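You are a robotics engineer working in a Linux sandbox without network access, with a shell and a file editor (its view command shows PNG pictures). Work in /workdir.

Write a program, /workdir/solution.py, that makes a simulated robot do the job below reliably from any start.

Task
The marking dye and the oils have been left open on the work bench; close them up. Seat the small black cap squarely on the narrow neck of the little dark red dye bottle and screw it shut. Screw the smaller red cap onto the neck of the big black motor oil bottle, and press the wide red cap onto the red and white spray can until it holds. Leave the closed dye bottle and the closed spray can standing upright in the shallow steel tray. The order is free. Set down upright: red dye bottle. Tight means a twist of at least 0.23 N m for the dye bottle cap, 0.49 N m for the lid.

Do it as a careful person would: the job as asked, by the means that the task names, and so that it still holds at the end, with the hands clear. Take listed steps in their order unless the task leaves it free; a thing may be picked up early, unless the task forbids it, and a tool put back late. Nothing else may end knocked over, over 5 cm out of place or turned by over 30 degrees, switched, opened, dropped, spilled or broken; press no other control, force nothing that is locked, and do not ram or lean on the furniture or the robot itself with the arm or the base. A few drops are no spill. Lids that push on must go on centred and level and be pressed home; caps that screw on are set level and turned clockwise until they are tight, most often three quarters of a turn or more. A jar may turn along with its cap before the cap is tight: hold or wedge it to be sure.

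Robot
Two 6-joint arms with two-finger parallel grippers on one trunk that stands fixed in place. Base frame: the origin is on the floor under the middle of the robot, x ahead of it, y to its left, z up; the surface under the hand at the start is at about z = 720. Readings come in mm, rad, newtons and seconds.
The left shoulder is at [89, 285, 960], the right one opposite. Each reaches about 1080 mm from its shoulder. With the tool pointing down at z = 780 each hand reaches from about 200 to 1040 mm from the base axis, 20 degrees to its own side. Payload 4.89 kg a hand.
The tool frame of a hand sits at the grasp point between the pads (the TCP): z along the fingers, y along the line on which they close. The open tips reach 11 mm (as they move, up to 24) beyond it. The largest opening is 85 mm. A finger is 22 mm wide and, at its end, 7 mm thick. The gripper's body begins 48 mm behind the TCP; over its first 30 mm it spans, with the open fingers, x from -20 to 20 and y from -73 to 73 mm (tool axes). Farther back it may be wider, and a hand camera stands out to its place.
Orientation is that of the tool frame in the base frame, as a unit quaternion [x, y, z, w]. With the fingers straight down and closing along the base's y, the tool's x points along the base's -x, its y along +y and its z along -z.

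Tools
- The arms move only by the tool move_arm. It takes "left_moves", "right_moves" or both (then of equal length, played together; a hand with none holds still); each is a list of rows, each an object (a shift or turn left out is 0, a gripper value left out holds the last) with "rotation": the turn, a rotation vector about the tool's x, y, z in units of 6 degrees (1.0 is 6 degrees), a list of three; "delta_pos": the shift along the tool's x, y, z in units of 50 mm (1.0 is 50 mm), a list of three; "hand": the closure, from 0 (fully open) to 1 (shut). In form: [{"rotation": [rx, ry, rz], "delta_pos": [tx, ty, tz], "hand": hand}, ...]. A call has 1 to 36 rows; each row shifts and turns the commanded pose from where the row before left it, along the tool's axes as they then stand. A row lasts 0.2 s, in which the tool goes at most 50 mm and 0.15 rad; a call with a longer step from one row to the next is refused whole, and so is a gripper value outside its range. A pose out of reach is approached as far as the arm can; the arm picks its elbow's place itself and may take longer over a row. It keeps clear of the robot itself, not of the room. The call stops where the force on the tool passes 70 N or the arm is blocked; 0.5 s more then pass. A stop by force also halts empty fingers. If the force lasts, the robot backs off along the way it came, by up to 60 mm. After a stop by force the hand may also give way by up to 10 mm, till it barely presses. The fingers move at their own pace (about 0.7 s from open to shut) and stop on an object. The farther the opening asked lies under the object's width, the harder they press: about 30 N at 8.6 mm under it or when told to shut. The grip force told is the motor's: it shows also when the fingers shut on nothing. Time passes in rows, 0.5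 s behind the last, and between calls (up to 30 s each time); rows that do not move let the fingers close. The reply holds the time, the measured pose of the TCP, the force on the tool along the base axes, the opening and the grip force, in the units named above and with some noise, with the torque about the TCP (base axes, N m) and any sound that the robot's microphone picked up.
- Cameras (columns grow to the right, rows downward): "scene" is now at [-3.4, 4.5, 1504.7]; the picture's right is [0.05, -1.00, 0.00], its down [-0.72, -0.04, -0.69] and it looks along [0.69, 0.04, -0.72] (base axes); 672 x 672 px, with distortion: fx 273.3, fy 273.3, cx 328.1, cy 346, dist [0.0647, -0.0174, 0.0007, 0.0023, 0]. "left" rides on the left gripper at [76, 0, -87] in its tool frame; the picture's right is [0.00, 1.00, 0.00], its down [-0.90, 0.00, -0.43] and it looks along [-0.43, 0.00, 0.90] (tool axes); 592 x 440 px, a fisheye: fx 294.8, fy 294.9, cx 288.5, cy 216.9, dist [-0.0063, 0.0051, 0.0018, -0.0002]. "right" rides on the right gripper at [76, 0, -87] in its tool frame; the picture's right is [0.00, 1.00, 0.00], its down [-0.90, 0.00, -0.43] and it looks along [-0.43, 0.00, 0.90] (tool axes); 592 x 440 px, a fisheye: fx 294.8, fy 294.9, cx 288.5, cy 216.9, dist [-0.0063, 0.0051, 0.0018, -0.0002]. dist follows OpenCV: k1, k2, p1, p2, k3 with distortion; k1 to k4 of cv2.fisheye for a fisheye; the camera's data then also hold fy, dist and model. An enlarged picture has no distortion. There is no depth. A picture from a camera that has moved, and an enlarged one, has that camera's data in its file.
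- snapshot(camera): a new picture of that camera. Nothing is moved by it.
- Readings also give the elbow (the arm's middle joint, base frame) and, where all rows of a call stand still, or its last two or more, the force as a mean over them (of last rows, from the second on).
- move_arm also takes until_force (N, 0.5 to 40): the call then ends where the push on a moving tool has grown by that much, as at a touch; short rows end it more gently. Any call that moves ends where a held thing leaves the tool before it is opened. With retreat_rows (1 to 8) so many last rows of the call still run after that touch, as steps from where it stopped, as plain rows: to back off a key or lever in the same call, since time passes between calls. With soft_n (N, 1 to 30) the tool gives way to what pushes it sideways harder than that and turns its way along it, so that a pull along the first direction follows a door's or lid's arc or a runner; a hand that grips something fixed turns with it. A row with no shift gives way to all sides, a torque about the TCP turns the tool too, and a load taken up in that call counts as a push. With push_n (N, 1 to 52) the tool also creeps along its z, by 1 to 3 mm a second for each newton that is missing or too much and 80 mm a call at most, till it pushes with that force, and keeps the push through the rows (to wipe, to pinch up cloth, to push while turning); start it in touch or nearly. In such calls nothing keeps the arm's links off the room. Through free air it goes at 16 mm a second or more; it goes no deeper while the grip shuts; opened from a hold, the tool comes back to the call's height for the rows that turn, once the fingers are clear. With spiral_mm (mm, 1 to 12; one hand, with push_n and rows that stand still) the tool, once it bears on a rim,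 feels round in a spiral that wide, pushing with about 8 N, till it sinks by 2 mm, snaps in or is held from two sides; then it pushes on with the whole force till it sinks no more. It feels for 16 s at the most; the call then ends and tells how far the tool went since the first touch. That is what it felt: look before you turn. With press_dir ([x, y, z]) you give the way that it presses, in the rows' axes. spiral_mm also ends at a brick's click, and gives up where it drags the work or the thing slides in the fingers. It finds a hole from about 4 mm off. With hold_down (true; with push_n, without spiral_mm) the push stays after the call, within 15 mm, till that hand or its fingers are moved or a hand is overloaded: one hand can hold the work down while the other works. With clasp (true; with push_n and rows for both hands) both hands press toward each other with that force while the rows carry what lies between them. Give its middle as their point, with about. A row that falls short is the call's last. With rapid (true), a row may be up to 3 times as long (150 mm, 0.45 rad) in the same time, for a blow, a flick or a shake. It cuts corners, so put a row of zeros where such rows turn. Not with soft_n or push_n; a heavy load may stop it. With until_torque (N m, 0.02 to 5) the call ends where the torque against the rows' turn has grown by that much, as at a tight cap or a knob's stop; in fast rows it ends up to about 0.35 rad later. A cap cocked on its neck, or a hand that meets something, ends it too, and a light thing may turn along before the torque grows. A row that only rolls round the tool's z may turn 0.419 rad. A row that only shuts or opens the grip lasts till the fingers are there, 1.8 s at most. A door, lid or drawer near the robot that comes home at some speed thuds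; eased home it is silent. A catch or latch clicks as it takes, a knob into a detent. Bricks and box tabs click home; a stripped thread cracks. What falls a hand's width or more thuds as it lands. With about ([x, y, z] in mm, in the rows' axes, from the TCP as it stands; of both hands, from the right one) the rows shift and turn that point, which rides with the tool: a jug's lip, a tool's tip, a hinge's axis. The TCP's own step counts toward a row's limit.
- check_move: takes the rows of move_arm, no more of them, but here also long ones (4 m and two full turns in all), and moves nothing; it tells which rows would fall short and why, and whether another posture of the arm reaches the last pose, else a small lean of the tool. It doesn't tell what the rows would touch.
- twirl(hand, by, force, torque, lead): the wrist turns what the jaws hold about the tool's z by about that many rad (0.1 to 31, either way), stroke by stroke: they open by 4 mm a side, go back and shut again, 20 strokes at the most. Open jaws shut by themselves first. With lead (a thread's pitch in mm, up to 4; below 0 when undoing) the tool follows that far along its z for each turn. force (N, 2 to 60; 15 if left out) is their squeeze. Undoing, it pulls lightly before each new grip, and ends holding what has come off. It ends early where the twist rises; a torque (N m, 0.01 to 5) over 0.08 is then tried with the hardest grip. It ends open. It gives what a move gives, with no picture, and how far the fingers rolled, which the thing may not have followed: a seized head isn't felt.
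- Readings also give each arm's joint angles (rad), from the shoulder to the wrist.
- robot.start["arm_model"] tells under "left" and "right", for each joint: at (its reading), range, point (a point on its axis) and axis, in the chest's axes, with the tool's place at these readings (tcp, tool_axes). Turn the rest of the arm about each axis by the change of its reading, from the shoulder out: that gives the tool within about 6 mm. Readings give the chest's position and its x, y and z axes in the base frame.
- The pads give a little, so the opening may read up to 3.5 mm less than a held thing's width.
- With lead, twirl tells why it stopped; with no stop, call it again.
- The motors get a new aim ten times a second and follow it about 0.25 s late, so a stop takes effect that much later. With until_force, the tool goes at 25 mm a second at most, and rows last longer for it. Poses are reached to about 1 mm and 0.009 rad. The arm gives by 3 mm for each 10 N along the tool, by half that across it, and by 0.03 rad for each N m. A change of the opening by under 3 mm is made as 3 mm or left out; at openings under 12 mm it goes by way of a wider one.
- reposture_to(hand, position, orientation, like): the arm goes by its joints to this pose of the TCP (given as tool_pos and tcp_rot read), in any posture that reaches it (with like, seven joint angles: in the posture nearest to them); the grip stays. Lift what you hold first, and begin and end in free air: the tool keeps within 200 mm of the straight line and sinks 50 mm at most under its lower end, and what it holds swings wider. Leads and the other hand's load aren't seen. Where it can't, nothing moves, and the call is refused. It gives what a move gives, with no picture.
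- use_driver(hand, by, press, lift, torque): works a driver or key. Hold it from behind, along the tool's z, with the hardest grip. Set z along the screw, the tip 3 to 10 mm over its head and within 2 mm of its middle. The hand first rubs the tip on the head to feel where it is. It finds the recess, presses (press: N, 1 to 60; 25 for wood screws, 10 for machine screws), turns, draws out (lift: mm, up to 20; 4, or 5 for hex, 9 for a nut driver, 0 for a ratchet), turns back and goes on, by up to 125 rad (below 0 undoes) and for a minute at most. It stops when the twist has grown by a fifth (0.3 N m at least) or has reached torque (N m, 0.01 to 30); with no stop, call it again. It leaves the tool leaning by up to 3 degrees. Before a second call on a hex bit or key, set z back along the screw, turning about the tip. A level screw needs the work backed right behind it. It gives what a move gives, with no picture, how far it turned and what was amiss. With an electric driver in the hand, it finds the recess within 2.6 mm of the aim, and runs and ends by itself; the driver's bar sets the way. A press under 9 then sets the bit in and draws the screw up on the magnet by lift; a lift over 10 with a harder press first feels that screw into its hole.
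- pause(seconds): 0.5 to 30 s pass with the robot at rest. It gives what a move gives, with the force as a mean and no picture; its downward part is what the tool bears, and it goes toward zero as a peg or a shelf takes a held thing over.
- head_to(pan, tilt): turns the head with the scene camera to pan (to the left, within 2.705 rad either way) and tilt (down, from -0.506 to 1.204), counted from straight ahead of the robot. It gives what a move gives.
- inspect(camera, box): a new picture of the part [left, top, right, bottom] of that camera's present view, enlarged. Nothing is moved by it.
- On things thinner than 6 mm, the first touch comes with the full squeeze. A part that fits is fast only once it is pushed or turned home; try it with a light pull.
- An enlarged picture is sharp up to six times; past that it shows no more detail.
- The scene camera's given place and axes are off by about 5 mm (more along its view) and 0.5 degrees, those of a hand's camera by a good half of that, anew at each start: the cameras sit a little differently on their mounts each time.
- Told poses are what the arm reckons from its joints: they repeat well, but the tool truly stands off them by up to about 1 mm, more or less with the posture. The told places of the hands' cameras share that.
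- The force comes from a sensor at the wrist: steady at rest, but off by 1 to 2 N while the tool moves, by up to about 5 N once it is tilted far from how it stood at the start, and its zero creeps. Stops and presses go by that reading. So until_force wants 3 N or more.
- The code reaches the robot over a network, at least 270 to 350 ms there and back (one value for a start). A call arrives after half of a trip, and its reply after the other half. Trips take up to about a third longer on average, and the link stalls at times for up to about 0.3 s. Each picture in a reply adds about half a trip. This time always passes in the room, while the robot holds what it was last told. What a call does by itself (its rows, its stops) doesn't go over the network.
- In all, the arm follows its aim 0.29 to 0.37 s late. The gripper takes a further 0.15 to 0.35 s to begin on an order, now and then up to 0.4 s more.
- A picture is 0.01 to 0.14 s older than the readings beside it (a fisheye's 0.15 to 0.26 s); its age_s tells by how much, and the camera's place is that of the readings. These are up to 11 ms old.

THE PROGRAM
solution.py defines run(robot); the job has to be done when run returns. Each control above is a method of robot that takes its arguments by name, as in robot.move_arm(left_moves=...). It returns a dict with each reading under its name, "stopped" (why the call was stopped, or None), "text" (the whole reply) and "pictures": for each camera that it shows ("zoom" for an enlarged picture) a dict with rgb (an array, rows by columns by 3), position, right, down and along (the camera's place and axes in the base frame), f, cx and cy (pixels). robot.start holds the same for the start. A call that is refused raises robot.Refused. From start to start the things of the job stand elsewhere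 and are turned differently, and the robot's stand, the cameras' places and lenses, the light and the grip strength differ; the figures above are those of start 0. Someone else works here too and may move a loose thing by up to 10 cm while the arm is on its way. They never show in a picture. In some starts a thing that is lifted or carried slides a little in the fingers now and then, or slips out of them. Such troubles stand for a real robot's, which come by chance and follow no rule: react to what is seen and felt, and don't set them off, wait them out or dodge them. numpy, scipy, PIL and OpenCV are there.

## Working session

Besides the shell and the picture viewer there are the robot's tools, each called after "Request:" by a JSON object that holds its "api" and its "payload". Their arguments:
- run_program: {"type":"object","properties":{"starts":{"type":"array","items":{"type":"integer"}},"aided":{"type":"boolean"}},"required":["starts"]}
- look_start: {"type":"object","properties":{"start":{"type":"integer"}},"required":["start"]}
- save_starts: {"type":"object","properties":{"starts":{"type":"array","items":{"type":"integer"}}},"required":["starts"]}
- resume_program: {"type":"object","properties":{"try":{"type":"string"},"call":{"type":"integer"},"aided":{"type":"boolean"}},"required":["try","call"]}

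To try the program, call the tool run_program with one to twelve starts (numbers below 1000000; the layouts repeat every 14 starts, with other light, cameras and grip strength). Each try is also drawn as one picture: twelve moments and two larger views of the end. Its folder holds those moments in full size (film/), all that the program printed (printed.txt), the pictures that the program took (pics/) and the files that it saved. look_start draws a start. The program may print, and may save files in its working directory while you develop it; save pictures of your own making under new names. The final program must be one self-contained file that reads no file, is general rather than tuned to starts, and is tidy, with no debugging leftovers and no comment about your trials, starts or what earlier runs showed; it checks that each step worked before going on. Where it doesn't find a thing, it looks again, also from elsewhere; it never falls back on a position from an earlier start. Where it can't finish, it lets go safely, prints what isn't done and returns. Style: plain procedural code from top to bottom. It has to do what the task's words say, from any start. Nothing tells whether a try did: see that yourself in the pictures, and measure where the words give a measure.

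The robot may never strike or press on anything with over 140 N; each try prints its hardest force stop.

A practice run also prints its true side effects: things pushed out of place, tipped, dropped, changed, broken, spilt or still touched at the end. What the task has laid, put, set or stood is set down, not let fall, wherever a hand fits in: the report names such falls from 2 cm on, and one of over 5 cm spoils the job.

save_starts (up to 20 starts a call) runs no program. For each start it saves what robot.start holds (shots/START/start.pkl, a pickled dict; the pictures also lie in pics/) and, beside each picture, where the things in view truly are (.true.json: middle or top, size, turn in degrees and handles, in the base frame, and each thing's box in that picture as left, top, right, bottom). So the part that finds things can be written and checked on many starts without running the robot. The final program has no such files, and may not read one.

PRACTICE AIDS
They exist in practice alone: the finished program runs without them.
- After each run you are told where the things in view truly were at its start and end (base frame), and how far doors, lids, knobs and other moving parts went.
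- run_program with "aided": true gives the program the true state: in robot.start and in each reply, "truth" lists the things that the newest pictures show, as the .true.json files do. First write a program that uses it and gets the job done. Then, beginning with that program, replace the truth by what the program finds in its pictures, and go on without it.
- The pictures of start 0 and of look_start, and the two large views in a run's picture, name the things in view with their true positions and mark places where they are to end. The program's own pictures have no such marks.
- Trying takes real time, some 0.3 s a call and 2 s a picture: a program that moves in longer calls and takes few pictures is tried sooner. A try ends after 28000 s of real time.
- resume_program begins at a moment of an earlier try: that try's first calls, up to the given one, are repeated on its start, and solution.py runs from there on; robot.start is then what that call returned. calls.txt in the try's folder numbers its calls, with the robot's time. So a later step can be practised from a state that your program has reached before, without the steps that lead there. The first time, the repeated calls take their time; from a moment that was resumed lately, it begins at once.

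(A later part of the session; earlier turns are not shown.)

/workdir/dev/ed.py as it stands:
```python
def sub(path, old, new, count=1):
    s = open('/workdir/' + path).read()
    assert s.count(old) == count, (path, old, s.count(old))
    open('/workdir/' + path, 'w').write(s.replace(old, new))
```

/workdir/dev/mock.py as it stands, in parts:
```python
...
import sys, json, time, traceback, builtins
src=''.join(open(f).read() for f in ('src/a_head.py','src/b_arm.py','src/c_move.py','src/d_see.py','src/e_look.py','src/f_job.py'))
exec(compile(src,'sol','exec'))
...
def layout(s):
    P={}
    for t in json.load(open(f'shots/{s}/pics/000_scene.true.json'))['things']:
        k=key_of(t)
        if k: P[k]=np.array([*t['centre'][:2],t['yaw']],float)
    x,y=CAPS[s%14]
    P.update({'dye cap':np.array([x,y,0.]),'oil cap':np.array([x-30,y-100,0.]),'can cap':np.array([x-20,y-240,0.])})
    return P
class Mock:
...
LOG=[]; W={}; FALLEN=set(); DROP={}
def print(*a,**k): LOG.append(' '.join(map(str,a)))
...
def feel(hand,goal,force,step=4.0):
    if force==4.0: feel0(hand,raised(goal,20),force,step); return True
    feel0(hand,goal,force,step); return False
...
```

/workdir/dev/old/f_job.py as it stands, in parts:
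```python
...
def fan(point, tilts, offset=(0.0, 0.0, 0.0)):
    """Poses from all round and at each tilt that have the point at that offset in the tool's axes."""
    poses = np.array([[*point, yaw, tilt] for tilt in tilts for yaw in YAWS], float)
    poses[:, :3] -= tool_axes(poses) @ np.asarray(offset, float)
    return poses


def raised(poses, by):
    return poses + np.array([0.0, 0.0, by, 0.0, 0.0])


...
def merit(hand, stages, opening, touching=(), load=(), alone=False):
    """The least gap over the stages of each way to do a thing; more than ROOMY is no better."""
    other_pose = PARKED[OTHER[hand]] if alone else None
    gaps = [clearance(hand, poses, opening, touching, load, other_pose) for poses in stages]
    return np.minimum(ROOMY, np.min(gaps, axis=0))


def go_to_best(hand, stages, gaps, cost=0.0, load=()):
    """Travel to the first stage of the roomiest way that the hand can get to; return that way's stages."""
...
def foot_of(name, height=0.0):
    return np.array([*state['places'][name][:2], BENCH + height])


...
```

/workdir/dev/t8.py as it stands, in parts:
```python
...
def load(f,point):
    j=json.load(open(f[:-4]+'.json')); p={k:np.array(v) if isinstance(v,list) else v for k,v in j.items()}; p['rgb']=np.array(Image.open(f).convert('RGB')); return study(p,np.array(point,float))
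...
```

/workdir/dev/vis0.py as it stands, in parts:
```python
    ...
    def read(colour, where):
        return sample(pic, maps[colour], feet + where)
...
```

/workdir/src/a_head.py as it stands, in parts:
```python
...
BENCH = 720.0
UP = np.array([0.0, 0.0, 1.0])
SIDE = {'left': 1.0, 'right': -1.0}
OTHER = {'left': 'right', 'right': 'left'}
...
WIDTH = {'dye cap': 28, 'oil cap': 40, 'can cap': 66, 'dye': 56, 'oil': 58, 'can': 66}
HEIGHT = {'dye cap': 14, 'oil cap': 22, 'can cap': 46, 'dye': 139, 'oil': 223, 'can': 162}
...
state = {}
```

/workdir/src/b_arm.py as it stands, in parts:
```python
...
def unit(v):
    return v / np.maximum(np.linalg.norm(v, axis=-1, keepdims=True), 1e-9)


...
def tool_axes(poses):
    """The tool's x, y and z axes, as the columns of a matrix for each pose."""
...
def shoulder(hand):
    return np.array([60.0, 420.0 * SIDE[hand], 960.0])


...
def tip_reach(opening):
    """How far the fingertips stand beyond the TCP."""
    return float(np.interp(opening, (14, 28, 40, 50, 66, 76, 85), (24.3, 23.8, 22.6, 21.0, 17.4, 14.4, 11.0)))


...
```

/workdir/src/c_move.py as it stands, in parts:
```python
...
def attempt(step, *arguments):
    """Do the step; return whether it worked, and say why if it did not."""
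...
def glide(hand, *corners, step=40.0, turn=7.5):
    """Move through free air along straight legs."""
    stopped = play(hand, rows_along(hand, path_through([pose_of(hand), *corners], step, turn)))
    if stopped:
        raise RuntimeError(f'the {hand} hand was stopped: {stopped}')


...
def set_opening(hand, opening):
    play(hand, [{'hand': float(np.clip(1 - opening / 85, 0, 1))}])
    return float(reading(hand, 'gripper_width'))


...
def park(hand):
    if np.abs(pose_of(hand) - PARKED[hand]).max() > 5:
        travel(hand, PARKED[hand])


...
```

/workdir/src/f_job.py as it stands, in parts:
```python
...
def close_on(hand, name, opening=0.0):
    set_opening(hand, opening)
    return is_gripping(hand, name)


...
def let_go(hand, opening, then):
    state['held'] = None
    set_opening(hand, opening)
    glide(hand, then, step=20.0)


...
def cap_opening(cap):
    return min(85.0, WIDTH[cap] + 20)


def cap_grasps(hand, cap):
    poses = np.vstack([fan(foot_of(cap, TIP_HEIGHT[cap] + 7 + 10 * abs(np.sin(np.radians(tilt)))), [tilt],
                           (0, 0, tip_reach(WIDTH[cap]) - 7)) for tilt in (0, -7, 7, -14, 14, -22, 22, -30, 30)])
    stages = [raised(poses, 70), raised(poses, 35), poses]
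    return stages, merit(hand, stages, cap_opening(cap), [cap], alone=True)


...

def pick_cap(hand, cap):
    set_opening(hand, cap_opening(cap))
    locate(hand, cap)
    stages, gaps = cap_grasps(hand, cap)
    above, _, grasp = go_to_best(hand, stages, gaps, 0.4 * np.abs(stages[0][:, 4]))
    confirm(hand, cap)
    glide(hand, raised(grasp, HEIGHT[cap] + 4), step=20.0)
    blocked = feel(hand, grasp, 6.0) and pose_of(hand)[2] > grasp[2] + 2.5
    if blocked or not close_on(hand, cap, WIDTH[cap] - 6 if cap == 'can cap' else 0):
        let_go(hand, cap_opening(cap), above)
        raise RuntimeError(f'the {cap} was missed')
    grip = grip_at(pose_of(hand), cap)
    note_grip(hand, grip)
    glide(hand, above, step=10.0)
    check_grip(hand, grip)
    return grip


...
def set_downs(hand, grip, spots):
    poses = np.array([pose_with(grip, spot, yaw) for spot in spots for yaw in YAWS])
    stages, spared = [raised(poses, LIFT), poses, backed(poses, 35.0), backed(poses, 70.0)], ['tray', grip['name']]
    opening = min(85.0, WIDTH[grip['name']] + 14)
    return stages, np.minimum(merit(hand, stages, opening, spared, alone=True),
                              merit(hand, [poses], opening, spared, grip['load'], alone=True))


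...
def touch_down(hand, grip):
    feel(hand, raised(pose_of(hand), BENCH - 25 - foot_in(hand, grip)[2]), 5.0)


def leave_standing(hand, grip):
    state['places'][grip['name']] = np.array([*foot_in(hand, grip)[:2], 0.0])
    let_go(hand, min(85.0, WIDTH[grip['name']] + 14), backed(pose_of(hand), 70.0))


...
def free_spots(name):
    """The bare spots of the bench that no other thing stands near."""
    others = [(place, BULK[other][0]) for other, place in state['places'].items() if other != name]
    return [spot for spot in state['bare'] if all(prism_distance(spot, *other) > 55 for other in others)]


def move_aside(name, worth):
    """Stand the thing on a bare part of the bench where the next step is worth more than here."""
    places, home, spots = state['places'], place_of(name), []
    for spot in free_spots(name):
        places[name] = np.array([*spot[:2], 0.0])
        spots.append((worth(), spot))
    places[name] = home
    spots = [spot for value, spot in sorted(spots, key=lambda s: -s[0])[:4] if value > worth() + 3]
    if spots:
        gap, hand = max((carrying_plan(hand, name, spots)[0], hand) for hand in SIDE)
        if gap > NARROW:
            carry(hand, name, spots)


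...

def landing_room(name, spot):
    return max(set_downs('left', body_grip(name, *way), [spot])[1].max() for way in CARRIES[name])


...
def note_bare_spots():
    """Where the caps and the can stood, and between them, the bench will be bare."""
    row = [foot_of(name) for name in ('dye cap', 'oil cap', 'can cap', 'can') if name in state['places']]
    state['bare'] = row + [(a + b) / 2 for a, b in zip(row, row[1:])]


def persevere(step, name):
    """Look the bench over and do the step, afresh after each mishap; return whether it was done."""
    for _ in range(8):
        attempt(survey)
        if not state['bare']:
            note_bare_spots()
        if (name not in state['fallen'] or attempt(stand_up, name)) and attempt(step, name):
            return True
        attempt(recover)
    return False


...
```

```bash
cd /workdir; mkdir -p dev/old/src_037 && cp src/* dev/old/src_037/; cut -c1-220 runs/037_start110/log.txt | awk 'NR>=30' | grep -v "pull False" | head -90
```

```text
 324 glance oil True oil 0.85 l [ 494.4   78.1 1047.    20.1   -0.1] F[-0.1  0.8  0.5] w38.9 g30
 328 SLID oil cap [-1.   0.1 -2.7] tilt 0 l [ 423.9   52.5 1004.6   19.7   -0.2] F[0.3 0.1 0.6] w38.9 g30
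 344 grip oil cap True l [422.8  55.2 982.5  19.7  -0.1] F[ 0.4 -0.1  1.5] w38.9 g30
 347 feel True l [422.7  55.2 966.5  19.7  -0.1] F[ 0.7 -0.5  1.5] w38.9 g30 short 32.7
 347 touch oil [-0.6  2.6 12.7] tilt 0
 358 grip oil cap True l [423.9  53.3 973.2  19.7   0.1] F[ 0.1 -0.1  0.7] w38.9 g30
 362 feel True l [423.7  53.1 951.2  19.7   0.3] F[-1.   0.   1.8] w38.9 g30 short 17.4
 362 touch oil [ 0.1  0.5 -2.6] tilt 0
 366 == put_cap_on oil True 
 371 survey closed oil 0.58, closed can 0.71, dye 0.90, dye cap 0.88, tray 0.68
 387 locate l dye [317.8 267.8   0. ] err [-0.2 -0.2] z962 dye 0.93, dye 0.92
 407 locate l dye cap [330.  195.7   0. ] err [-0.  -0.3] z838 dye cap 0.84, dye cap 0.85
 415 confirm dye cap 0.89
 420 feel False l [328.9 191.5 746.4  80.  -14. ] F[0.1 0.6 1. ] w48.1 g0 short 0.5
 424 grip dye cap True l [328.8 191.5 746.4  80.  -14. ] F[0.6 0.5 1.1] w27.8 g30
 428 grip dye cap True l [330.2 191.8 816.5  79.9 -14.4] F[ 0.4 -0.1  0.8] w27.8 g30
 432 heard thud
 432 STOP stopped in row 14 (left hand): the held thing left the tool; the commanded pose is now the measured 
 432 LEFT stopped in row 14 (left hand): the held thing left the tool; the commanded pose is now the measured 
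 432 SLID dye cap [ 58.1 -17.2 268.1] tilt 122 l [ 329.4  256.1 1029.2   79.8   -7.8] F[ 0.6 -0.1  0.6] w0.0 g25
 432 PRINT put_cap_on: the left hand was stopped: stopped in row 14 (left hand): the held thing left the tool; the commanded pose is now the measured one
 432 == put_cap_on dye False 
 434 SLID dye cap [13.3 11.2  7.1] tilt 180 l [ 329.4  256.3 1029.2   79.9   -7.9] F[ 0.9 -0.2  0.2] w0.0 g24
 434 grip dye cap False l [ 329.4  256.3 1029.2   79.9   -7.9] F[ 0.9 -0.2  0.2] w0.0 g24
 464 locate l dye cap [331.6 226.3   0. ] err [0.6 1.3] z837 closed oil 0.58, closed can 0.71, dye 0.86, dye cap 0.70, dye cap* 0.72, tray 0.69, dye cap 0.70, dye cap 0.70
 464 survey 
 480 locate l dye [317.9 267.7   0. ] err [-0.1 -0.3] z962 dye 0.90, dye 0.91
 500 locate l dye cap [331.6 226.1   0. ] err [0.6 1.1] z837 dye cap 0.69, dye cap 0.70
 514 confirm dye cap 0.60
 519 feel False l [333.  219.6 747.3  99.9 -21.7] F[0.4 0.6 1.2] w48.5 g0 short 0.4
 523 grip dye cap True l [332.9 219.5 747.2  99.9 -21.9] F[0.2 0.5 0.6] w27.4 g30
 527 grip dye cap True l [332.4 219.6 817.1  99.9 -21.9] F[-0.5  0.5  0.2] w27.4 g30
 533 glance dye True dye 0.93 l [303.9 341.9 962.1 100.3  -0. ] F[-1.1  0.5  0.7] w27.4 g30
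 554 grip dye cap True l [316.7 260.7 900.2  99.9 -21.7] F[ 0.6 -0.7  0.3] w26.6 g30
 558 feel True l [316.3 261.1 885.2  99.9 -21.7] F[1.4 0.9 2. ] w26.6 g30 short 26.0
 558 touch dye [-2.7 -0.1  6. ] tilt 177
 576 grip dye cap True l [319.1 260.9 889.7  99.9 -22.1] F[0.3 0.2 0.6] w26.6 g30
 578 feel True l [319.7 260.8 885.2 100.  -22.3] F[0.8 0.7 2.5] w26.6 g30 short 26.0
 578 touch dye [ 0.5 -0.2  6. ] tilt 176
 589 grip dye cap True l [318.3 262.  890.7 100.5 -22.2] F[1.4 0.8 1. ] w26.6 g30
 591 feel True l [318.8 261.6 885.1 100.5 -22.2] F[0.6 0.3 2.2] w26.6 g30 short 25.9
 591 touch dye [-0.4  0.6  5.9] tilt 176
 600 grip dye cap True l [318.6 260.1 890.1  99.7 -22.2] F[0.5 0.5 1.2] w26.6 g30
 602 feel True l [318.6 259.9 885.3  99.8 -22.1] F[0.7 0.  2.3] w26.6 g30 short 26.1
 602 touch dye [-0.3 -1.1  6.1] tilt 176
 613 grip dye cap True l [319.4 261.9 889.9  99.7 -22.3] F[0.5 0.4 1.4] w26.6 g30
 616 feel True l [319.7 261.8 885.4  99.7 -22.3] F[0.3 0.1 2.4] w26.6 g30 short 26.2
 616 touch dye [0.7 0.8 6.2] tilt 176
 634 grip dye cap True l [317.5 260.8 890.6  99.7 -22.3] F[0.8 0.3 0.7] w26.6 g30
 636 feel True l [318.1 260.6 885.2  99.8 -22.2] F[0.3 0.6 2.3] w26.6 g29 short 26.0
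 636 touch dye [-0.9 -0.4  6. ] tilt 176
 647 grip dye cap True l [320.6 259.9 890.4 100.3 -21.8] F[1.  0.3 0.9] w26.6 g30
 649 feel True l [320.6 259.9 884.9  99.8 -21.7] F[0.7 0.5 1.9] w26.6 g30 short 25.7
 649 touch dye [ 1.6 -1.3  5.7] tilt 177
 660 grip dye cap True l [321.1 262.  890.4  99.6 -21.5] F[ 0.3 -0.4  0.9] w26.6 g30
 662 feel True l [321.2 261.6 885.4  99.6 -21.5] F[0.5 0.1 2.2] w26.6 g30 short 26.2
 662 touch dye [2.2 0.3 6.2] tilt 177
 680 grip dye cap True l [318.8 263.3 890.4  99.8 -21.9] F[0.4 0.4 0.8] w26.6 g30
 682 feel True l [319.1 263.2 885.3  99.8 -21.9] F[1.1 0.3 2. ] w26.6 g30 short 26.1
 682 touch dye [-0.1  2.1  6.1] tilt 176
 692 grip dye cap True l [317.4 262.  890.5 100.3 -22. ] F[0.5 0.5 0.5] w26.6 g30
 694 feel True l [317.7 262.  885.3 100.3 -22. ] F[ 0.6 -0.3  2.5] w26.6 g30 short 26.1
 694 touch dye [-1.3  0.9  6.1] tilt 176
 705 grip dye cap True l [317.8 259.3 890.1  99.8 -22. ] F[0.2 0.7 1.6] w26.6 g30
 708 feel True l [317.4 259.1 885.1  99.8 -21.6] F[0.1 0.3 2.5] w26.6 g29 short 25.9
 708 touch dye [-1.8 -2.2  5.9] tilt 177
 719 grip dye cap True l [319.7 259.8 890.7  99.7 -21.8] F[0.6 0.3 0.8] w26.6 g30
 721 feel True l [320.1 259.7 885.2  99.7 -21.8] F[1.2 0.2 2.3] w26.6 g29 short 26.0
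 721 touch dye [ 1.1 -1.5  6. ] tilt 177
 738 grip dye cap True l [320.3 262.7 889.9  99.8 -21.8] F[ 0.9 -0.1  0.9] w26.6 g30
 741 feel True l [320.3 262.5 885.4  99.8 -21.8] F[0.  0.9 2.8] w26.6 g29 short 26.2
 741 touch dye [1.3 1.3 6.2] tilt 177
 749 grip dye cap True l [317.3 260.5 890.7 100.3 -21.8] F[0.6 0.9 1.8] w26.6 g29
 752 feel True l [317.7 260.3 885.1 100.3 -21.8] F[ 0.6 -0.1  2.8] w26.6 g30 short 25.9
 752 touch dye [-1.4 -0.9  5.9] tilt 177
 763 grip dye cap True l [319.1 258.5 890.1  99.9 -22.3] F[ 0.6 -0.2  1.2] w26.6 g30
 765 feel True l [319.3 258.4 885.   99.9 -22.3] F[0.4 0.9 2.8] w26.6 g30 short 25.8
 765 touch dye [ 0.2 -2.5  5.8] tilt 176
 776 grip dye cap True l [321.  260.8 890.2  99.9 -21.8] F[0.5 0.5 0.8] w26.6 g30
 778 feel True l [321.3 260.6 885.3  99.8 -21.9] F[0.9 0.5 2.5] w26.6 g30 short 26.1
 778 touch dye [ 2.3 -0.6  6.1] tilt 177
 787 grip dye cap True l [317.9 263.5 890.5  99.8 -21.8] F[0.4 0.4 1. ] w26.6 g30
 789 feel True l [318.1 263.3 885.3  99.9 -21.8] F[1.  0.5 2.3] w26.6 g30 short 26.1
 789 touch dye [-0.9  2.1  6.1] tilt 177
 800 grip dye cap True l [320.4 261.5 889.9 100.3 -21.8] F[0.3 0.2 0.9] w26.6 g30
 802 feel True l [320.8 260.5 885.1 100.3 -21.8] F[0.1 0.8 1.7] w26.6 g30 short 25.9
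 802 touch dye [ 1.7 -0.7  5.9] tilt 177
 813 grip dye cap True l [316.8 261.6 890.3  99.9 -21.9] F[0.6 0.9 1.5] w26.6 g30
 815 feel True l [317.2 261.3 885.3  99.9 -21.8] F[0.8 0.  2.5] w26.6 g30 short 26.1
 815 touch dye [-1.8  0.1  6.1] tilt 177
```

```bash
cd /workdir && grep -H "glance\|SLID can cap\|touch can\|LEFT" runs/037_*/log.txt | sed 's/runs\/037_start//; s/\/log.txt//' | cut -c1-150 | grep -v "glance \(oil\|dye\|can\) True"; echo; grep -h -B4 -A6 "could not get" runs/037_start125/log.txt | cut -c1-200
```

```text
103: 244 touch can [-0.2 -0.1  0.1] tilt 0
110: 236 touch can [ 0.3  0.  -0.4] tilt 0
110: 241 SLID can cap [-0.2 -0.1 -4.5] tilt 0 r [ 414.  -101.9  878.7   -0.6   -1. ] F[-1.8 -2.6 21.3] w65.5 g29
110: 432 LEFT stopped in row 14 (left hand): the held thing left the tool; the commanded pose is now the measured 
123: 227 touch can [-0.   0.6 -0.2] tilt 0
124: 238 touch can [ 0.2 -0.2 -0.6] tilt 0
124: 243 SLID can cap [ 1.6 -0.  -4. ] tilt 0 r [ 414.5 -102.   880.2    0.5   -0.5] F[-1.9  0.4 21.7] w65.5 g35
125: 239 touch can [ 0.2 -0.2  0. ] tilt 1
125: 243 SLID can cap [ 1.6 -0.2 -3.2] tilt 0 r [ 468.2 -103.8  880.7    0.1   -0.2] F[-2.4 -2.9 21. ] w66.0 g37
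126: 249 touch can [-0.5  0.1 -0.1] tilt 0
126: 254 SLID can cap [ 0.6 -0.8 -3.9] tilt 0 r [ 402.7 -252.5  878.9  -39.5   -0.3] F[-2.9 -1.5 20.1] w65.6 g29
127: 238 touch can [ 0.4 -0.4 -0.6] tilt 0
127: 242 SLID can cap [ 0.1 -0.1 -6.1] tilt 0 r [ 358.  -117.9  877.3   -0.    -0.6] F[-0.5 -2.6 19.6] w66.0 g37
128: 228 touch can [ 0.4  0.4 -0.3] tilt 0
128: 242 SLID can cap [ 0.8  0.3 -2.7] tilt 0 r [ 326.1 -180.3  887.7  -20.     0.2] F[ 0.7  0.2 -3.3] w65.3 g32
129: 245 touch can [ 0.6  0.1 -0.7] tilt 0
129: 250 SLID can cap [ 0.1  0.1 -6.3] tilt 0 r [ 259.1 -250.1  877.9   -0.    -0.3] F[-2.1 -2.2 19.6] w66.0 g30
31: 224 touch can [ 0.5  0.2 -0.6] tilt 0
32: 230 touch can [-0.   0.4 -0.8] tilt 0
32: 235 SLID can cap [-0.6 -0.2 -3.7] tilt 0 r [ 410.1 -268.1  881.8   60.    -7. ] F[-3.6 -1.  21.8] w65.6 g29
79: 188 LEFT stopped in row 7 (right hand): the held thing left the tool; the commanded pose is now the measured 
79: 188 SLID can cap [-0.9  0.1 57.9] tilt 0 r [ 288.4 -140.2  811.5    9.6    0.1] F[-0.3 -0.1  0.4] w60.9 g0
79: 288 touch can [ 0.1  0.2 -0.4] tilt 0

 570 grip can True l [ 460.9 -111.1  936.5   60.3  -60.2] F[ 0.2  0.9 -4.1] w66.0 g38
 570 strip 0 0.7 0.7 l [ 460.9 -111.1  936.5   60.3  -60.2] F[ 0.2  0.9 -4.1] w66.0 g38
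 574 grip can True l [ 461.7 -111.   951.9   60.3  -60.2] F[ 0.   0.5 -4.4] w66.0 g38
 574 strip 0 0.9 0.9 l [ 461.7 -111.   951.9   60.3  -60.2] F[ 0.   0.5 -4.4] w66.0 g38
 579 PRINT stand_in_tray: the left hand could not get where it was sent
 579 == stand_in_tray can False 
 581 grip can True l [572.3 -19.4 952.   36.3 -60. ] F[-0.7  0.  -3.6] w66.0 g38
 585 == go_to_best left [array([[ 465.6, -111.6,  951.3, -260. ,  -60.1],
       [ 466.6, -111.3,  951.3, -250. ,  -60.1],
       [ 467.6, -110.9,  951.3, -240. ,  -60.1],
       [ 468.5, -110.3,  951.3, -230. ,  -60.1],
```

```bash
cd /workdir && cat dev/zl.py | head -30; python dev/zl.py runs/037_start110 390 520; python dev/zl.py runs/036_start123 140 280; cat dev/mont.py; cut -c1-200 runs/037_start110/log.txt | awk '$1>=840' | head -30
```

```text
# lists the zoom pictures of a run with time and camera place
import sys,glob,json,numpy as np
d=sys.argv[1]; t0,t1=map(float,sys.argv[2:4])
T=[float(l.split()[1]) for l in open(d+'/calls.txt') if 'inspect' in l]; F=sorted(glob.glob(d+'/pics/*_zoom.png'),key=lambda f:int(f.split('/')[-1].split('_')[0]))
for t,f in zip(T,F):
    if t0<=t<=t1:
        j=json.load(open(f[:-4]+'.json')); print('%.0f'%t,f.split('/')[-1][:-9],np.round(j['position']).astype(int),np.round(j['along'],2),'yaw %.0f'%np.degrees(np.arctan2(-j['right'][0],j['right'][1])))
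396 250 [330 196 924] [-0.42 -0.08 -0.9 ] yaw -170
407 254 [330 196 926] [ 0.42  0.08 -0.9 ] yaw 10
415 258 [312  98 883] [ 0.11  0.63 -0.77] yaw 80
445 277 [ -11    0 1494] [ 0.58 -0.   -0.81] yaw 180
445 278 [ -11    0 1494] [ 0.58 -0.   -0.81] yaw 180
453 284 [334 229 925] [ 0.42  0.08 -0.9 ] yaw 10
464 289 [335 230 925] [-0.42 -0.08 -0.9 ] yaw -170
471 295 [ 318  267 1050] [-0.42 -0.08 -0.9 ] yaw -170
480 298 [ 318  268 1050] [ 0.42  0.08 -0.9 ] yaw 10
489 306 [331 227 925] [ 0.42  0.08 -0.9 ] yaw 10
500 310 [332 227 924] [-0.42 -0.08 -0.9 ] yaw -170
514 316 [350 117 871] [-0.12  0.73 -0.67] yaw 100
145 098 [ 355  -89 1024] [ 0.33 -0.28 -0.9 ] yaw -40
155 103 [ 355  -90 1026] [-0.33  0.27 -0.9 ] yaw 140
163 108 [ 318 -157  918] [ 0.22  0.38 -0.9 ] yaw 60
183 122 [ 387 -199 1071] [ 0.21  0.37 -0.9 ] yaw 60
192 126 [ 388 -198 1070] [-0.22 -0.38 -0.9 ] yaw -120
211 138 [ -11    0 1493] [ 0.58  0.   -0.81] yaw -180
212 139 [ -11    0 1493] [ 0.58  0.   -0.81] yaw -180
217 145 [ 345  219 1300] [ 0.01  0.   -1.  ] yaw 0
226 153 [ 343  -31 1299] [ 0.01  0.   -1.  ] yaw 0
235 160 [ 344 -281 1299] [ 0.01 -0.   -1.  ] yaw 0
243 167 [ 480 -202  955] [-0.    0.43 -0.9 ] yaw 90
254 172 [ 480 -202  955] [-0.01 -0.43 -0.9 ] yaw -90
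260 179 [ 479 -203  956] [-0.   -0.43 -0.9 ] yaw -90
272 184 [ 479 -204  956] [-0.01  0.43 -0.9 ] yaw 90
279 188 [ 553 -265  901] [-0.48  0.41 -0.78] yaw 140
import sys, cv2, numpy as np
# usage: mont.py out cols size gamma files...
out,cols,size,g=sys.argv[1],int(sys.argv[2]),int(sys.argv[3]),float(sys.argv[4])
ims=[]
for f in sys.argv[5:]:
    im=cv2.imread(f); h,w=im.shape[:2]; s=size/max(h,w)
    im=cv2.resize(im,(int(w*s),int(h*s)),interpolation=cv2.INTER_AREA)
    im=(255*(im/255.)**g).astype(np.uint8)
    c=np.zeros((size,size,3),np.uint8); c[:im.shape[0],:im.shape[1]]=im
    cv2.putText(c,'/'.join(f.split('/')[-3:]).replace('pics/','').replace('.png','')[-28:],(4,14),0,0.45,(0,255,255),1); ims.append(c)
while len(ims)%cols: ims.append(np.zeros_like(ims[0]))
cv2.imwrite(out,np.vstack([np.hstack(ims[i:i+cols]) for i in range(0,len(ims),cols)]))
 840 grip dye cap True l [319.3 260.2 890.  100.5 -21.8] F[-0.4  0.7  0.7] w26.6 g30
 842 feel True l [319.7 260.  885.3 100.5 -21.8] F[0.1 0.3 1.7] w26.6 g30 short 26.1
 842 touch dye [ 0.6 -1.2  6.1] tilt 177
 846 pull False 0.3 [0.3] l [319.5 259.9 889.3 100.5 -21.8] F[0.4 0.2 1. ] w26.6 g30
 853 grip dye cap True l [316.7 262.9 890.1  99.9 -21.8] F[0.5 0.7 0.2] w26.6 g30
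 855 feel True l [317.2 262.5 885.2  99.9 -21.8] F[0.4 1.  2.1] w26.6 g30 short 26.0
 855 touch dye [-1.8  1.3  6. ] tilt 177
 860 pull False 0.2 [0.2] l [317.  262.4 889.8  99.9 -21.8] F[1.1 0.  1.1] w26.6 g30
 865 grip dye cap True l [320.  263.5 890.5  99.9 -21.8] F[0.1 0.7 1.1] w26.6 g30
 867 feel True l [320.5 263.  885.2  99.9 -21.8] F[ 0.9 -0.2  2.4] w26.6 g30 short 26.0
 867 touch dye [1.5 1.8 6. ] tilt 177
 872 pull False -0.1 [-0.1] l [320.3 263.2 889.6  99.9 -21.8] F[0.9 1.  1.4] w26.6 g30
 878 grip dye cap True l [319.4 263.2 889.7 100.  -22.2] F[0.8 0.5 1.1] w26.6 g30
 880 feel True l [318.8 263.  885.3  99.9 -22.1] F[1.1 0.3 2.1] w26.6 g30 short 26.1
 880 touch dye [-0.1  2.   6.1] tilt 176
 885 pull False 0.5 [0.5] l [319.1 262.9 889.7  99.9 -22.1] F[-0.2  0.   0.8] w26.6 g30
 891 grip dye cap True l [320.  261.  890.8 100.  -21.7] F[0.6 0.8 1. ] w26.6 g30
 894 feel True l [320.4 260.7 885.2 100.  -21.7] F[1.1 0.  1.6] w26.6 g30 short 26.0
 894 touch dye [ 1.4 -0.5  6. ] tilt 177
 898 pull False 0.5 [0.5] l [319.5 260.7 888.9 100.  -21.7] F[0.5 0.8 0.8] w26.6 g30
 902 PRINT put_cap_on: the cap would not go on the dye
 902 == put_cap_on dye False 
 903 grip dye cap True l [319.2 261.3 921.  100.1 -22. ] F[0.8 0.7 0.8] w26.6 g30
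 903 PRINT go_to_best: the left hand has no room
 903 == go_to_best left [array([[ 332.8,  219.5,  867.2, -260. ,  -21.9],
       [ 333.9,  219.8,  867.2, -250. ,  -21.9],
       [ 334.9,  220.3,  867.2, -240. ,  -21.9],
       [ 335.9,  220.9,  867.2, -230. ,  -21.9],
       [ 336.7,  221.8,  867.2, -220. ,  -21.9],
       [ 337.4,  222.7,  867.2, -210. ,  -21.9],
```

```bash
cd /workdir && A=runs/037_start110/pics; B=runs/036_start123/pics; python dev/mont.py pics/m.png 4 330 0.6 $A/250_zoom.png $A/258_zoom.png $A/284_zoom.png $A/316_zoom.png $B/098_zoom.png $B/108_zoom.png $B/167_zoom.png $B/188_zoom.png
```

```text
(no output)
```

View /workdir/pics/m.png

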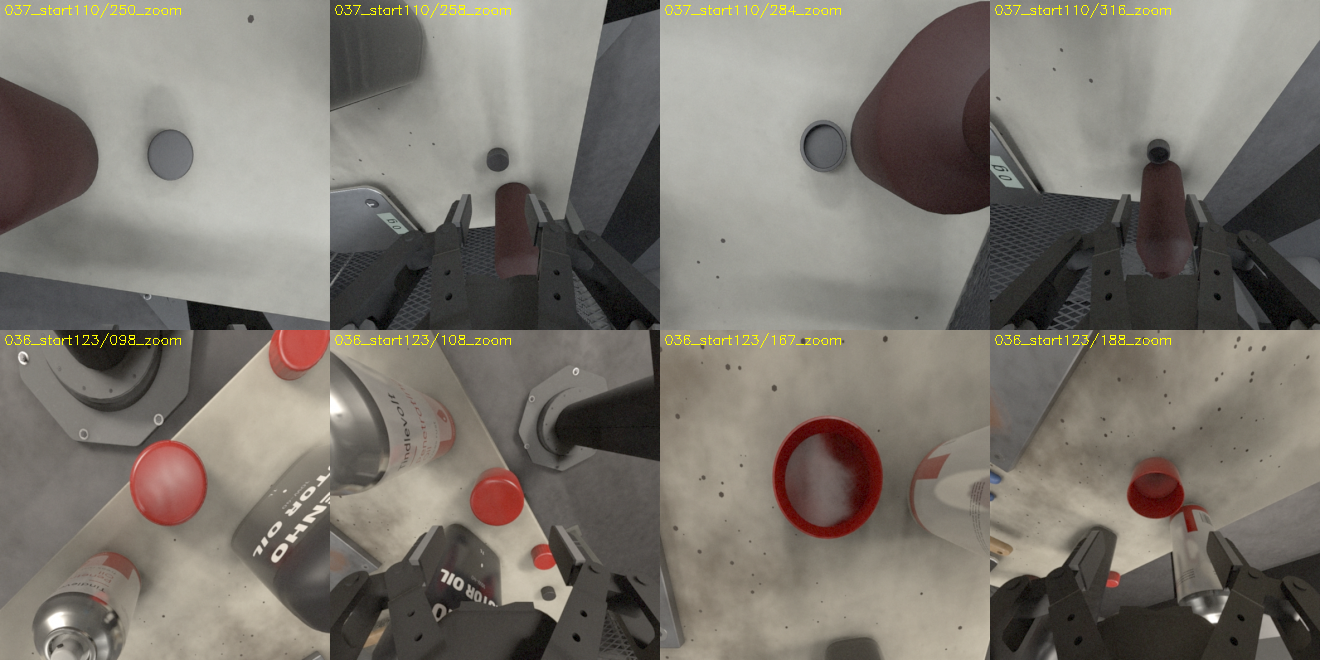

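```bash
cd /workdir && cat dev/drop.py
python - <<'E'
import sys
sys.path.insert(0,'dev')
from ed import sub
sub('src/f_job.py', '''def landing_room(name, spot):''', '''def quarter_turns(hand, cap, spot):
    """Poses just above those that take the upturned cap, lay it on its side, take it anew and set it upright."""
    height, pinch = max(15.0, HEIGHT[cap] / 2), (0, 0, tip_reach(WIDTH[cap]) - 7)
    stages = []
    for z, tilt, end in ((height, 52, 0), (WIDTH[cap] / 2 + 1, -38, 1), (WIDTH[cap] / 2 + 1, 52, -1), (height, -38, 0)):
        poses = fan(spot + (z + 8) * UP, [tilt], pinch)
        poses[:, :2] += end * (height - HEIGHT[cap] / 2) * unit(tool_axes(poses)[:, :2, 0])
        stages.append(poses)
    stages = [raised(stages[0], 60), *stages, raised(stages[-1], 60)]
    return stages, merit(hand, stages + [(stages[2] + stages[3]) / 2], cap_opening(cap), [cap], alone=True)


def turn_over(cap):
    """Take the upturned cap to a bare spot and tip it upright there in two quarter turns."""
    def room(plan):
        return min(cap_grasps(plan[0], cap)[1].max() + 10, quarter_turns(plan[0], cap, plan[1])[1].max())
    hand, spot = max(((hand, spot) for spot in [foot_of(cap)] + free_spots(cap) for hand in SIDE), key=room)
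    park(OTHER[hand])
    grip = pick_cap(hand, cap)
    go_to_best(hand, *set_downs(hand, grip, [spot]), 0.0, grip['load'])
    touch_down(hand, grip)
    leave_standing(hand, grip)
    set_opening(hand, cap_opening(cap))
    _, *poses, away = go_to_best(hand, *quarter_turns(hand, cap, foot_of(cap)))
    for take, put in (poses[:2], poses[2:]):
        glide(hand, take, step=10.0, turn=5.0)
        feel(hand, raised(take, -8), 4.0, step=2.0)
        if not pinch_cap(hand, cap):
            let_go(hand, cap_opening(cap), raised(take, 60))
            raise RuntimeError(f'the {cap} was missed')
        glide(hand, raised(take, 20), raised(put, 20), step=10.0, turn=5.0)
        feel(hand, raised(put, -14), 4.0, step=2.0)
        let_go(hand, cap_opening(cap), put)
    glide(hand, away)


def landing_room(name, spot):''')
sub('src/f_job.py', '''def pick_cap(hand, cap):''', '''def pinch_cap(hand, cap):
    """Close on the cap, gently on the can's thin one; return whether it is held."""
    return close_on(hand, cap, WIDTH[cap] - 6 if cap == 'can cap' else 0)


def pick_cap(hand, cap):''')
sub('src/f_job.py', "not close_on(hand, cap, WIDTH[cap] - 6 if cap == 'can cap' else 0):", "not pinch_cap(hand, cap):")
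E
awk 'length>120' src/*.py
cat > dev/t10.py <<'E'
import sys
sys.argv=sys.argv[:1]
exec(open('dev/mock.py').read().split("if __name__")[0])
for s in range(14):
    out=[]
    for cap,gone in (('can cap',()),('oil cap',('can cap',)),('dye cap',('can cap','oil cap'))):
        P=layout(s); m=Mock(); state.clear(); state.update(robot=m,reply=m.start,places=P,bare=[],held=None,closed=set(),stowed=set(),fallen=set())
        note_bare_spots()
        for g in gone: P.pop(g)
        P[cap]=P[cap[:3]]+[-60,-60,0]
        r={h:[int(quarter_turns(h,cap,sp)[1].max()) for sp in free_spots(cap)] for h in SIDE}
        out.append('%s l%s r%s'%(cap[:3],max(r['left']),max(r['right'])))
    builtins.print(s,out)
E
python dev/t10.py
```

```text
# ---- dev: let the carried vessel fall once, somewhere on its way
DROPPED = set()
_play = play
def play(hand, rows, **options):
    held = state['held'] and state['held'][1]['name']
    if held in CARRIES and held not in DROPPED and len(rows) > 14 and not options:
        DROPPED.add(held)
        rng = np.random.default_rng(int(abs(state['robot'].start['left_tool_pos'][0]) * 10) + len(DROPPED))
        k = int(rng.integers(1, max(3, len(rows) // 2)))
        rows = rows[:k + 5]; rows[k] = dict(rows[k], hand=1 - (WIDTH[held] + 6) / 85)
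        _play(hand, rows); set_opening(hand, 0); log('FAULT drop', held, k, hs(hand))
        return 'dropped'
    return _play(hand, rows, **options)
wrap('search', lambda r, names, with_head: r and log('search', {n: (look_of(n), state['places'][n]) for n in r}, {n: (TRUE[n]['centre'], TRUE[n]['tilt']) for n in r if n in TRUE}))
0 ['can l-11 r-11', 'oil l25 r0', 'dye l25 r18']
1 ['can l-10 r-12', 'oil l-10 r-16', 'dye l-10 r-10']
2 ['can l-11 r-11', 'oil l9 r9', 'dye l11 r11']
3 ['can l-12 r-12', 'oil l-13 r-16', 'dye l-13 r-16']
4 ['can l-4 r-15', 'oil l24 r24', 'dye l25 r21']
5 ['can l25 r24', 'oil l21 r25', 'dye l23 r25']
6 ['can l-10 r-11', 'oil l-5 r-10', 'dye l-4 r-10']
7 ['can l-18 r-17', 'oil l25 r25', 'dye l25 r24']
8 ['can l-11 r-12', 'oil l-10 r-12', 'dye l-9 r-12']
9 ['can l-8 r-8', 'oil l25 r9', 'dye l23 r9']
10 ['can l-3 r15', 'oil l-8 r11', 'dye l-14 r7']
11 ['can l-23 r-25', 'oil l3 r3', 'dye l15 r9']
12 ['can l-3 r-2', 'oil l3 r2', 'dye l7 r6']
13 ['can l6 r25', 'oil l8 r25', 'dye l9 r25']
```

```bash
cd /workdir && cat dev/why.py | head -40; python - <<'E'
import sys
sys.argv=sys.argv[:1]
exec(open('dev/mock.py').read().split("if __name__")[0])
for s in range(14):
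    P=layout(s)
    T={t['name']:t for t in json.load(open(f'shots/{s}/pics/000_scene.true.json'))['things']}
    builtins.print(s,{k:tuple(int(x) for x in v[:2]) for k,v in P.items()}, {k[:9]:(tuple(int(x) for x in T[k]['centre'][:2]),T[k]['size']) for k in T if k in('bench scale','wire brush')} if s<2 else '')
E
```

```text
exec(open('dev/mock.py').read().split("if __name__")[0])
code=src[src.index('def clearance('):src.index('# ---------------------------------------------------------------- moving')]
code=code.replace('def clearance(','def terms(').replace("    return np.where(in_reach, np.concatenate(gaps, axis=1).min(axis=1), -1000.0)","""    names=['floor','wall','shelf','tools','plate','own','shoulder']+[n for n in state['places'] if n not in touching for _ in BULK[n]]+['other']
    return names, np.array([g.min(axis=1) for g in gaps]).T, np.array([g.argmin(axis=1) for g in gaps]).T, in_reach""")
exec(code)
def why(hand,poses,opening,touching=(),load=(),other=None,top=6):
    poses=np.atleast_2d(poses); n,g,k,ok=terms(hand,poses,opening,touching,load,PARKED[OTHER[hand]] if other is None else other)
    m=np.where(ok,g.min(axis=1),-1000)
    for i in np.argsort(-m)[:top]:
        o=np.argsort(g[i])[:3]; builtins.print('  ',poses[i].round(0),ok[i],[(n[j],round(g[i,j]),int(k[i,j])) for j in o])
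def setup(s,drop=()):
    m=Mock(); state.clear(); state.update(robot=m,reply=m.start,places={k:v for k,v in layout(s).items() if k not in drop},closed=set(),stowed=set(),bare=[],held=None); W.clear(); W.update({k:v.copy() for k,v in state['places'].items()}); return m
CAP3=('dye cap','oil cap','can cap')
def attempt(step,*a):
    try: step(*a); return True
    except RuntimeError as e:
        LOG.append('%s %s'%(e,[f.name for f in traceback.extract_tb(e.__traceback__)][1:])); return False
0 {'dye': (514, 305), 'tray': (956, 210), 'oil': (594, -20), 'can': (402, -253), 'can cap': (451, -90), 'dye cap': (471, 150), 'oil cap': (441, 50)} {'bench sca': ((751, 240), [170.0, 220.0, 18.0])}
1 {'dye': (332, 238), 'tray': (715, 205), 'oil': (341, 72), 'can': (358, -118), 'dye cap': (230, 145), 'oil cap': (200, 45), 'can cap': (210, -95)} {}
2 {'dye': (335, 273), 'tray': (799, 208), 'oil': (365, -15), 'can': (326, -181), 'dye cap': (266, 150), 'oil cap': (236, 50), 'can cap': (246, -90)} 
3 {'dye': (293, 103), 'tray': (797, 202), 'oil': (362, -115), 'can': (259, -250), 'dye cap': (225, 100), 'oil cap': (195, 0), 'can cap': (205, -140)} 
4 {'dye': (380, 252), 'tray': (863, 234), 'oil': (377, -145), 'can': (410, -267), 'dye cap': (294, 100), 'oil cap': (264, 0), 'can cap': (274, -140)} 
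5 {'dye': (352, 244), 'tray': (847, 251), 'oil': (428, 49), 'can': (422, -363), 'dye cap': (328, 150), 'oil cap': (298, 50), 'can cap': (308, -90)} 
6 {'dye': (268, 288), 'tray': (827, 184), 'oil': (320, 57), 'can': (380, -105), 'dye cap': (250, 150), 'oil cap': (220, 50), 'can cap': (230, -90)} 
7 {'dye': (264, 204), 'tray': (878, 250), 'oil': (455, -84), 'can': (383, -218), 'dye cap': (368, 150), 'oil cap': (338, 50), 'can cap': (348, -90)} 
8 {'dye': (312, 133), 'tray': (831, 167), 'oil': (388, -51), 'can': (310, -222), 'dye cap': (246, 150), 'oil cap': (216, 50), 'can cap': (226, -90)} 
9 {'dye': (388, 215), 'tray': (844, 160), 'oil': (412, -117), 'can': (228, -239), 'dye cap': (309, 100), 'oil cap': (279, 0), 'can cap': (289, -140)} 
10 {'dye': (293, 159), 'tray': (830, 156), 'oil': (349, -44), 'can': (415, -371), 'dye cap': (314, 50), 'oil cap': (284, -50), 'can cap': (294, -190)} 
11 {'dye': (464, 227), 'tray': (968, 115), 'oil': (449, -20), 'can': (388, -198), 'can cap': (360, -90), 'dye cap': (380, 150), 'oil cap': (350, 50)} 
12 {'dye': (318, 268), 'tray': (898, 152), 'oil': (424, 53), 'can': (413, -102), 'can cap': (310, -44), 'dye cap': (330, 196), 'oil cap': (300, 96)} 
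13 {'dye': (263, 187), 'tray': (900, 184), 'oil': (409, 84), 'can': (466, -104), 'dye cap': (335, 148), 'oil cap': (305, 48), 'can cap': (315, -92)} 
```

View /workdir/shots/1/pics/000_scene.png

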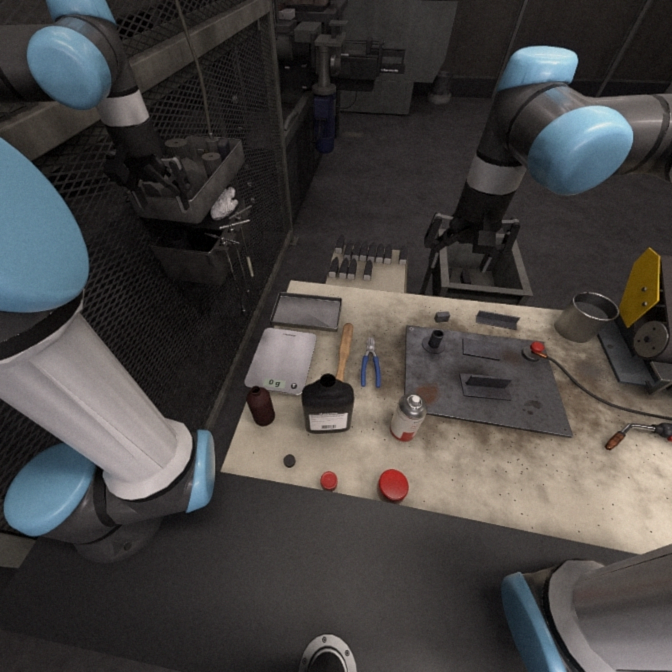

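```bash
cd /workdir && cat > dev/t10.py <<'E'
import sys
sys.argv=sys.argv[:1]
exec(open('dev/mock.py').read().split("if __name__")[0])
for s in range(14):
    out=[]
    for cap,gone in (('can cap',()),('dye cap',('can cap','oil cap'))):
        P=layout(s); m=Mock(); state.clear(); state.update(robot=m,reply=m.start,places=P,bare=[],held=None,closed=set(),stowed=set(),fallen=set())
        pts=np.array([v[:2] for k,v in P.items() if k!='tray']); lo,hi=pts.min(0),pts.max(0)
        state['bare']=[np.array([x,y,720.]) for x in np.linspace(lo[0]+10,hi[0],4) for y in np.arange(lo[1]-150,hi[1],50)]
        for g in gone: P.pop(g)
        P[cap]=P[cap[:3]]+[-60,-60,0]
        for inside in (True,False):
            r=[]
            for sp in free_spots(cap):
                if inside==(sp[1]>=lo[1]-1):
                    for h in SIDE:
                        st,g=quarter_turns(h,cap,sp); r.append((int(g.max()),h[0],int(sp[0]-lo[0]),int(sp[1]),int(st[0][g.argmax(),3])))
            out.append('%s %s'%(cap[:3],max(r)))
    builtins.print(s,*out,sep=' | ')
E
python dev/t10.py
```

```text
0 | can (25, 'l', 192, 197, -140) | can (-22, 'r', 10, -403, -100) | dye (25, 'r', 131, 97, 190) | dye (-29, 'r', 10, -403, -100)
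1 | can (-6, 'r', 59, -18, -80) | can (25, 'r', 108, -268, -50) | dye (1, 'l', 59, -68, -90) | dye (25, 'r', 108, -268, -50)
2 | can (7, 'l', 129, 169, 10) | can (-2, 'r', 129, -331, -100) | dye (19, 'l', 89, 119, 40) | dye (-5, 'r', 129, -331, -100)
3 | can (-6, 'l', 114, 0, -160) | can (25, 'r', 167, -400, -100) | dye (0, 'l', 114, 0, -160) | dye (15, 'r', 167, -400, -90)
4 | can (25, 'r', 146, 83, -40) | can (2, 'r', 100, -417, -80) | dye (25, 'r', 146, 83, -30) | dye (0, 'r', 100, -417, -80)
5 | can (25, 'r', 10, -63, -70) | can (-6, 'r', 90, -513, -80) | dye (25, 'r', 10, -113, 100) | dye (-10, 'r', 90, -513, -80)
6 | can (3, 'l', 160, 245, 40) | can (25, 'r', 110, -255, -50) | dye (8, 'l', 160, 245, 40) | dye (25, 'r', 110, -255, -60)
7 | can (25, 'r', 191, 182, -40) | can (2, 'l', 10, -268, 90) | dye (25, 'r', 191, 182, -40) | dye (11, 'l', 10, -268, 90)
8 | can (-8, 'l', 172, 78, 50) | can (25, 'r', 172, -372, -110) | dye (2, 'l', 172, 78, 40) | dye (25, 'r', 172, -372, -110)
9 | can (25, 'l', 184, 61, -20) | can (25, 'r', 184, -389, -100) | dye (25, 'l', 184, 61, -150) | dye (25, 'r', 184, -389, -100)
10 | can (13, 'l', 131, 129, 100) | can (-4, 'r', 50, -521, -100) | dye (9, 'l', 131, 129, 100) | dye (-7, 'r', 90, -521, 100)
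11 | can (-10, 'r', 114, 102, 0) | can (18, 'r', 10, -348, -60) | dye (18, 'l', 10, 102, -160) | dye (17, 'r', 10, -348, -60)
12 | can (2, 'l', 124, 198, 0) | can (25, 'r', 48, -252, -70) | dye (6, 'l', 124, 198, 20) | dye (25, 'r', 48, -252, -70)
13 | can (25, 'r', 10, -54, -70) | can (25, 'r', 74, -154, -80) | dye (25, 'r', 74, -104, -80) | dye (25, 'r', 74, -154, -80)
```

```bash
cd /workdir && python - <<'E'
import sys
sys.path.insert(0,'dev')
from ed import sub
sub('src/f_job.py', '''    """Where the caps and the can stood, and between them, the bench will be bare."""
    row = [foot_of(name) for name in ('dye cap', 'oil cap', 'can cap', 'can') if name in state['places']]
    state['bare'] = row + [(a + b) / 2 for a, b in zip(row, row[1:])]
''', '''    """The things of the job stand on a bare strip of the bench, which runs on to the right shoulder."""
    feet = np.array([place for name, place in state['places'].items() if name != 'tray'])
    state['bare'] = [np.array([x, y, BENCH]) for x in np.linspace(feet[:, 0].min() + 10, feet[:, 0].max() - 10, 3)
                     for y in np.arange(feet[:, 1].max() - 20, shoulder('right')[1], -50.0)]
''')
sub('src/f_job.py', '''        if not state['bare']:
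''', '''        if not state['bare'] and len(state['places']) > 3:
''')
sub('src/f_job.py', "spots.append((worth(), spot))", "spots.append((worth() - 0.01 * np.linalg.norm(spot[:2] - home[:2]), spot))")
sub('src/f_job.py', '''    stages = []
    for z, tilt, end in ((height, 52, 0), (WIDTH[cap] / 2 + 1, -38, 1), (WIDTH[cap] / 2 + 1, 52, -1), (height, -38, 0)):
''', '''    stages, radius = [], WIDTH[cap] / 2
    for z, tilt, end in ((height, 52, 0), (radius + 1, -38, 1), (radius + 1, 52, -1), (height, -38, 0)):
''')
E
awk 'length>120' src/*.py
cat > dev/t10.py <<'E'
import sys
sys.argv=sys.argv[:1]
exec(open('dev/mock.py').read().split("if __name__")[0])
for s in range(14):
    out=[]
    for cap,gone in (('can cap',()),('oil cap',('can cap',)),('dye cap',('can cap','oil cap'))):
        P=layout(s); m=Mock(); state.clear(); state.update(robot=m,reply=m.start,places=P,bare=[],held=None,closed=set(),stowed=set(),fallen=set())
        note_bare_spots()
        for g in gone: P.pop(g)
        W.clear(); W.update({k:v.copy() for k,v in P.items()}); LOG.clear(); t=time.time()
        ok=attempt(turn_over,cap); out.append('%s %s %s %s %.0fs'%(cap[:3],ok,' '.join(LOG),state['places'].get(cap,np.zeros(2))[:2].round(),time.time()-t))
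    builtins.print(s,*out,sep=' | ')
E
python dev/t10.py
```

```text
0 | can True g25 l0 g25 g25 [584. 185.] 14s | oil True g25 l0 g25 g25 [441.  50.] 14s | dye True g25 l0 g25 g25 [471. 150.] 15s
1 | can True g25 r-0 g25 g25 [ 348. -282.] 10s | oil True g24 r7 g25 g25 [ 348. -332.] 11s | dye True g25 r0 g25 g25 [ 348. -332.] 11s
2 | can True g25 l0 g25 g20 [355. 153.] 8s | oil True g25 l0 g25 g25 [355. 153.] 9s | dye True g25 l0 g25 g25 [355. 153.] 11s
3 | can False g22 r0 turn_over: the right hand has no room [0. 0.] 7s | oil False g22 l-14 g21 turn_over: the left hand has no room [352.  33.] 8s | dye False g4 r0 turn_over: the right hand has no room [0. 0.] 8s
4 | can True g25 l-7 g25 g25 [400.  82.] 10s | oil True g25 l0 g25 g25 [274.  32.] 11s | dye True g25 l0 g25 g25 [274.  32.] 12s
5 | can True g25 l0 g25 g25 [308. -90.] 9s | oil True g25 l0 g21 g25 [ 308. -176.] 9s | dye True g25 r7 g25 g25 [308. -76.] 9s
6 | can True g25 r0 g25 g23 [ 300. -232.] 10s | oil True g13 r-0 g25 g25 [ 300. -232.] 10s | dye True g23 r14 g25 g25 [ 300. -232.] 13s
7 | can True g25 r-14 g25 g25 [274. -16.] 12s | oil True g25 l0 g25 g25 [338.  50.] 14s | dye True g25 r-7 g25 g25 [274. -16.] 15s
8 | can True g25 r0 g25 g25 [ 378. -370.] 8s | oil True g25 r0 g25 g25 [ 378. -370.] 9s | dye True g8 r-7 g25 g25 [ 378. -370.] 10s
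9 | can True g25 l0 g25 g25 [402.  45.] 12s | oil True g25 l0 g25 g25 [279.   0.] 14s | dye True g25 l0 g25 g25 [402.  95.] 15s
10 | can True g25 r0 g25 g15 [ 294. -190.] 9s | oil True g7 l-14 g25 g10 [405. 139.] 9s | dye True g14 l-22 g25 g7 [405. 139.] 9s
11 | can True g23 r-0 g25 g25 [ 360. -393.] 8s | oil True g25 r-7 g25 g25 [ 360. -393.] 8s | dye True g25 r22 g25 g25 [ 360. -393.] 10s
12 | can True g25 l0 g25 g25 [ 310. -202.] 13s | oil True g24 r0 g25 g25 [ 310. -202.] 14s | dye True g24 r-14 g25 g23 [ 310. -202.] 13s
13 | can True g25 r0 g25 g25 [315. -92.] 12s | oil True g25 r-0 g25 g25 [273. -33.] 13s | dye True g4 l-7 g25 g18 [273.  17.] 12s
```

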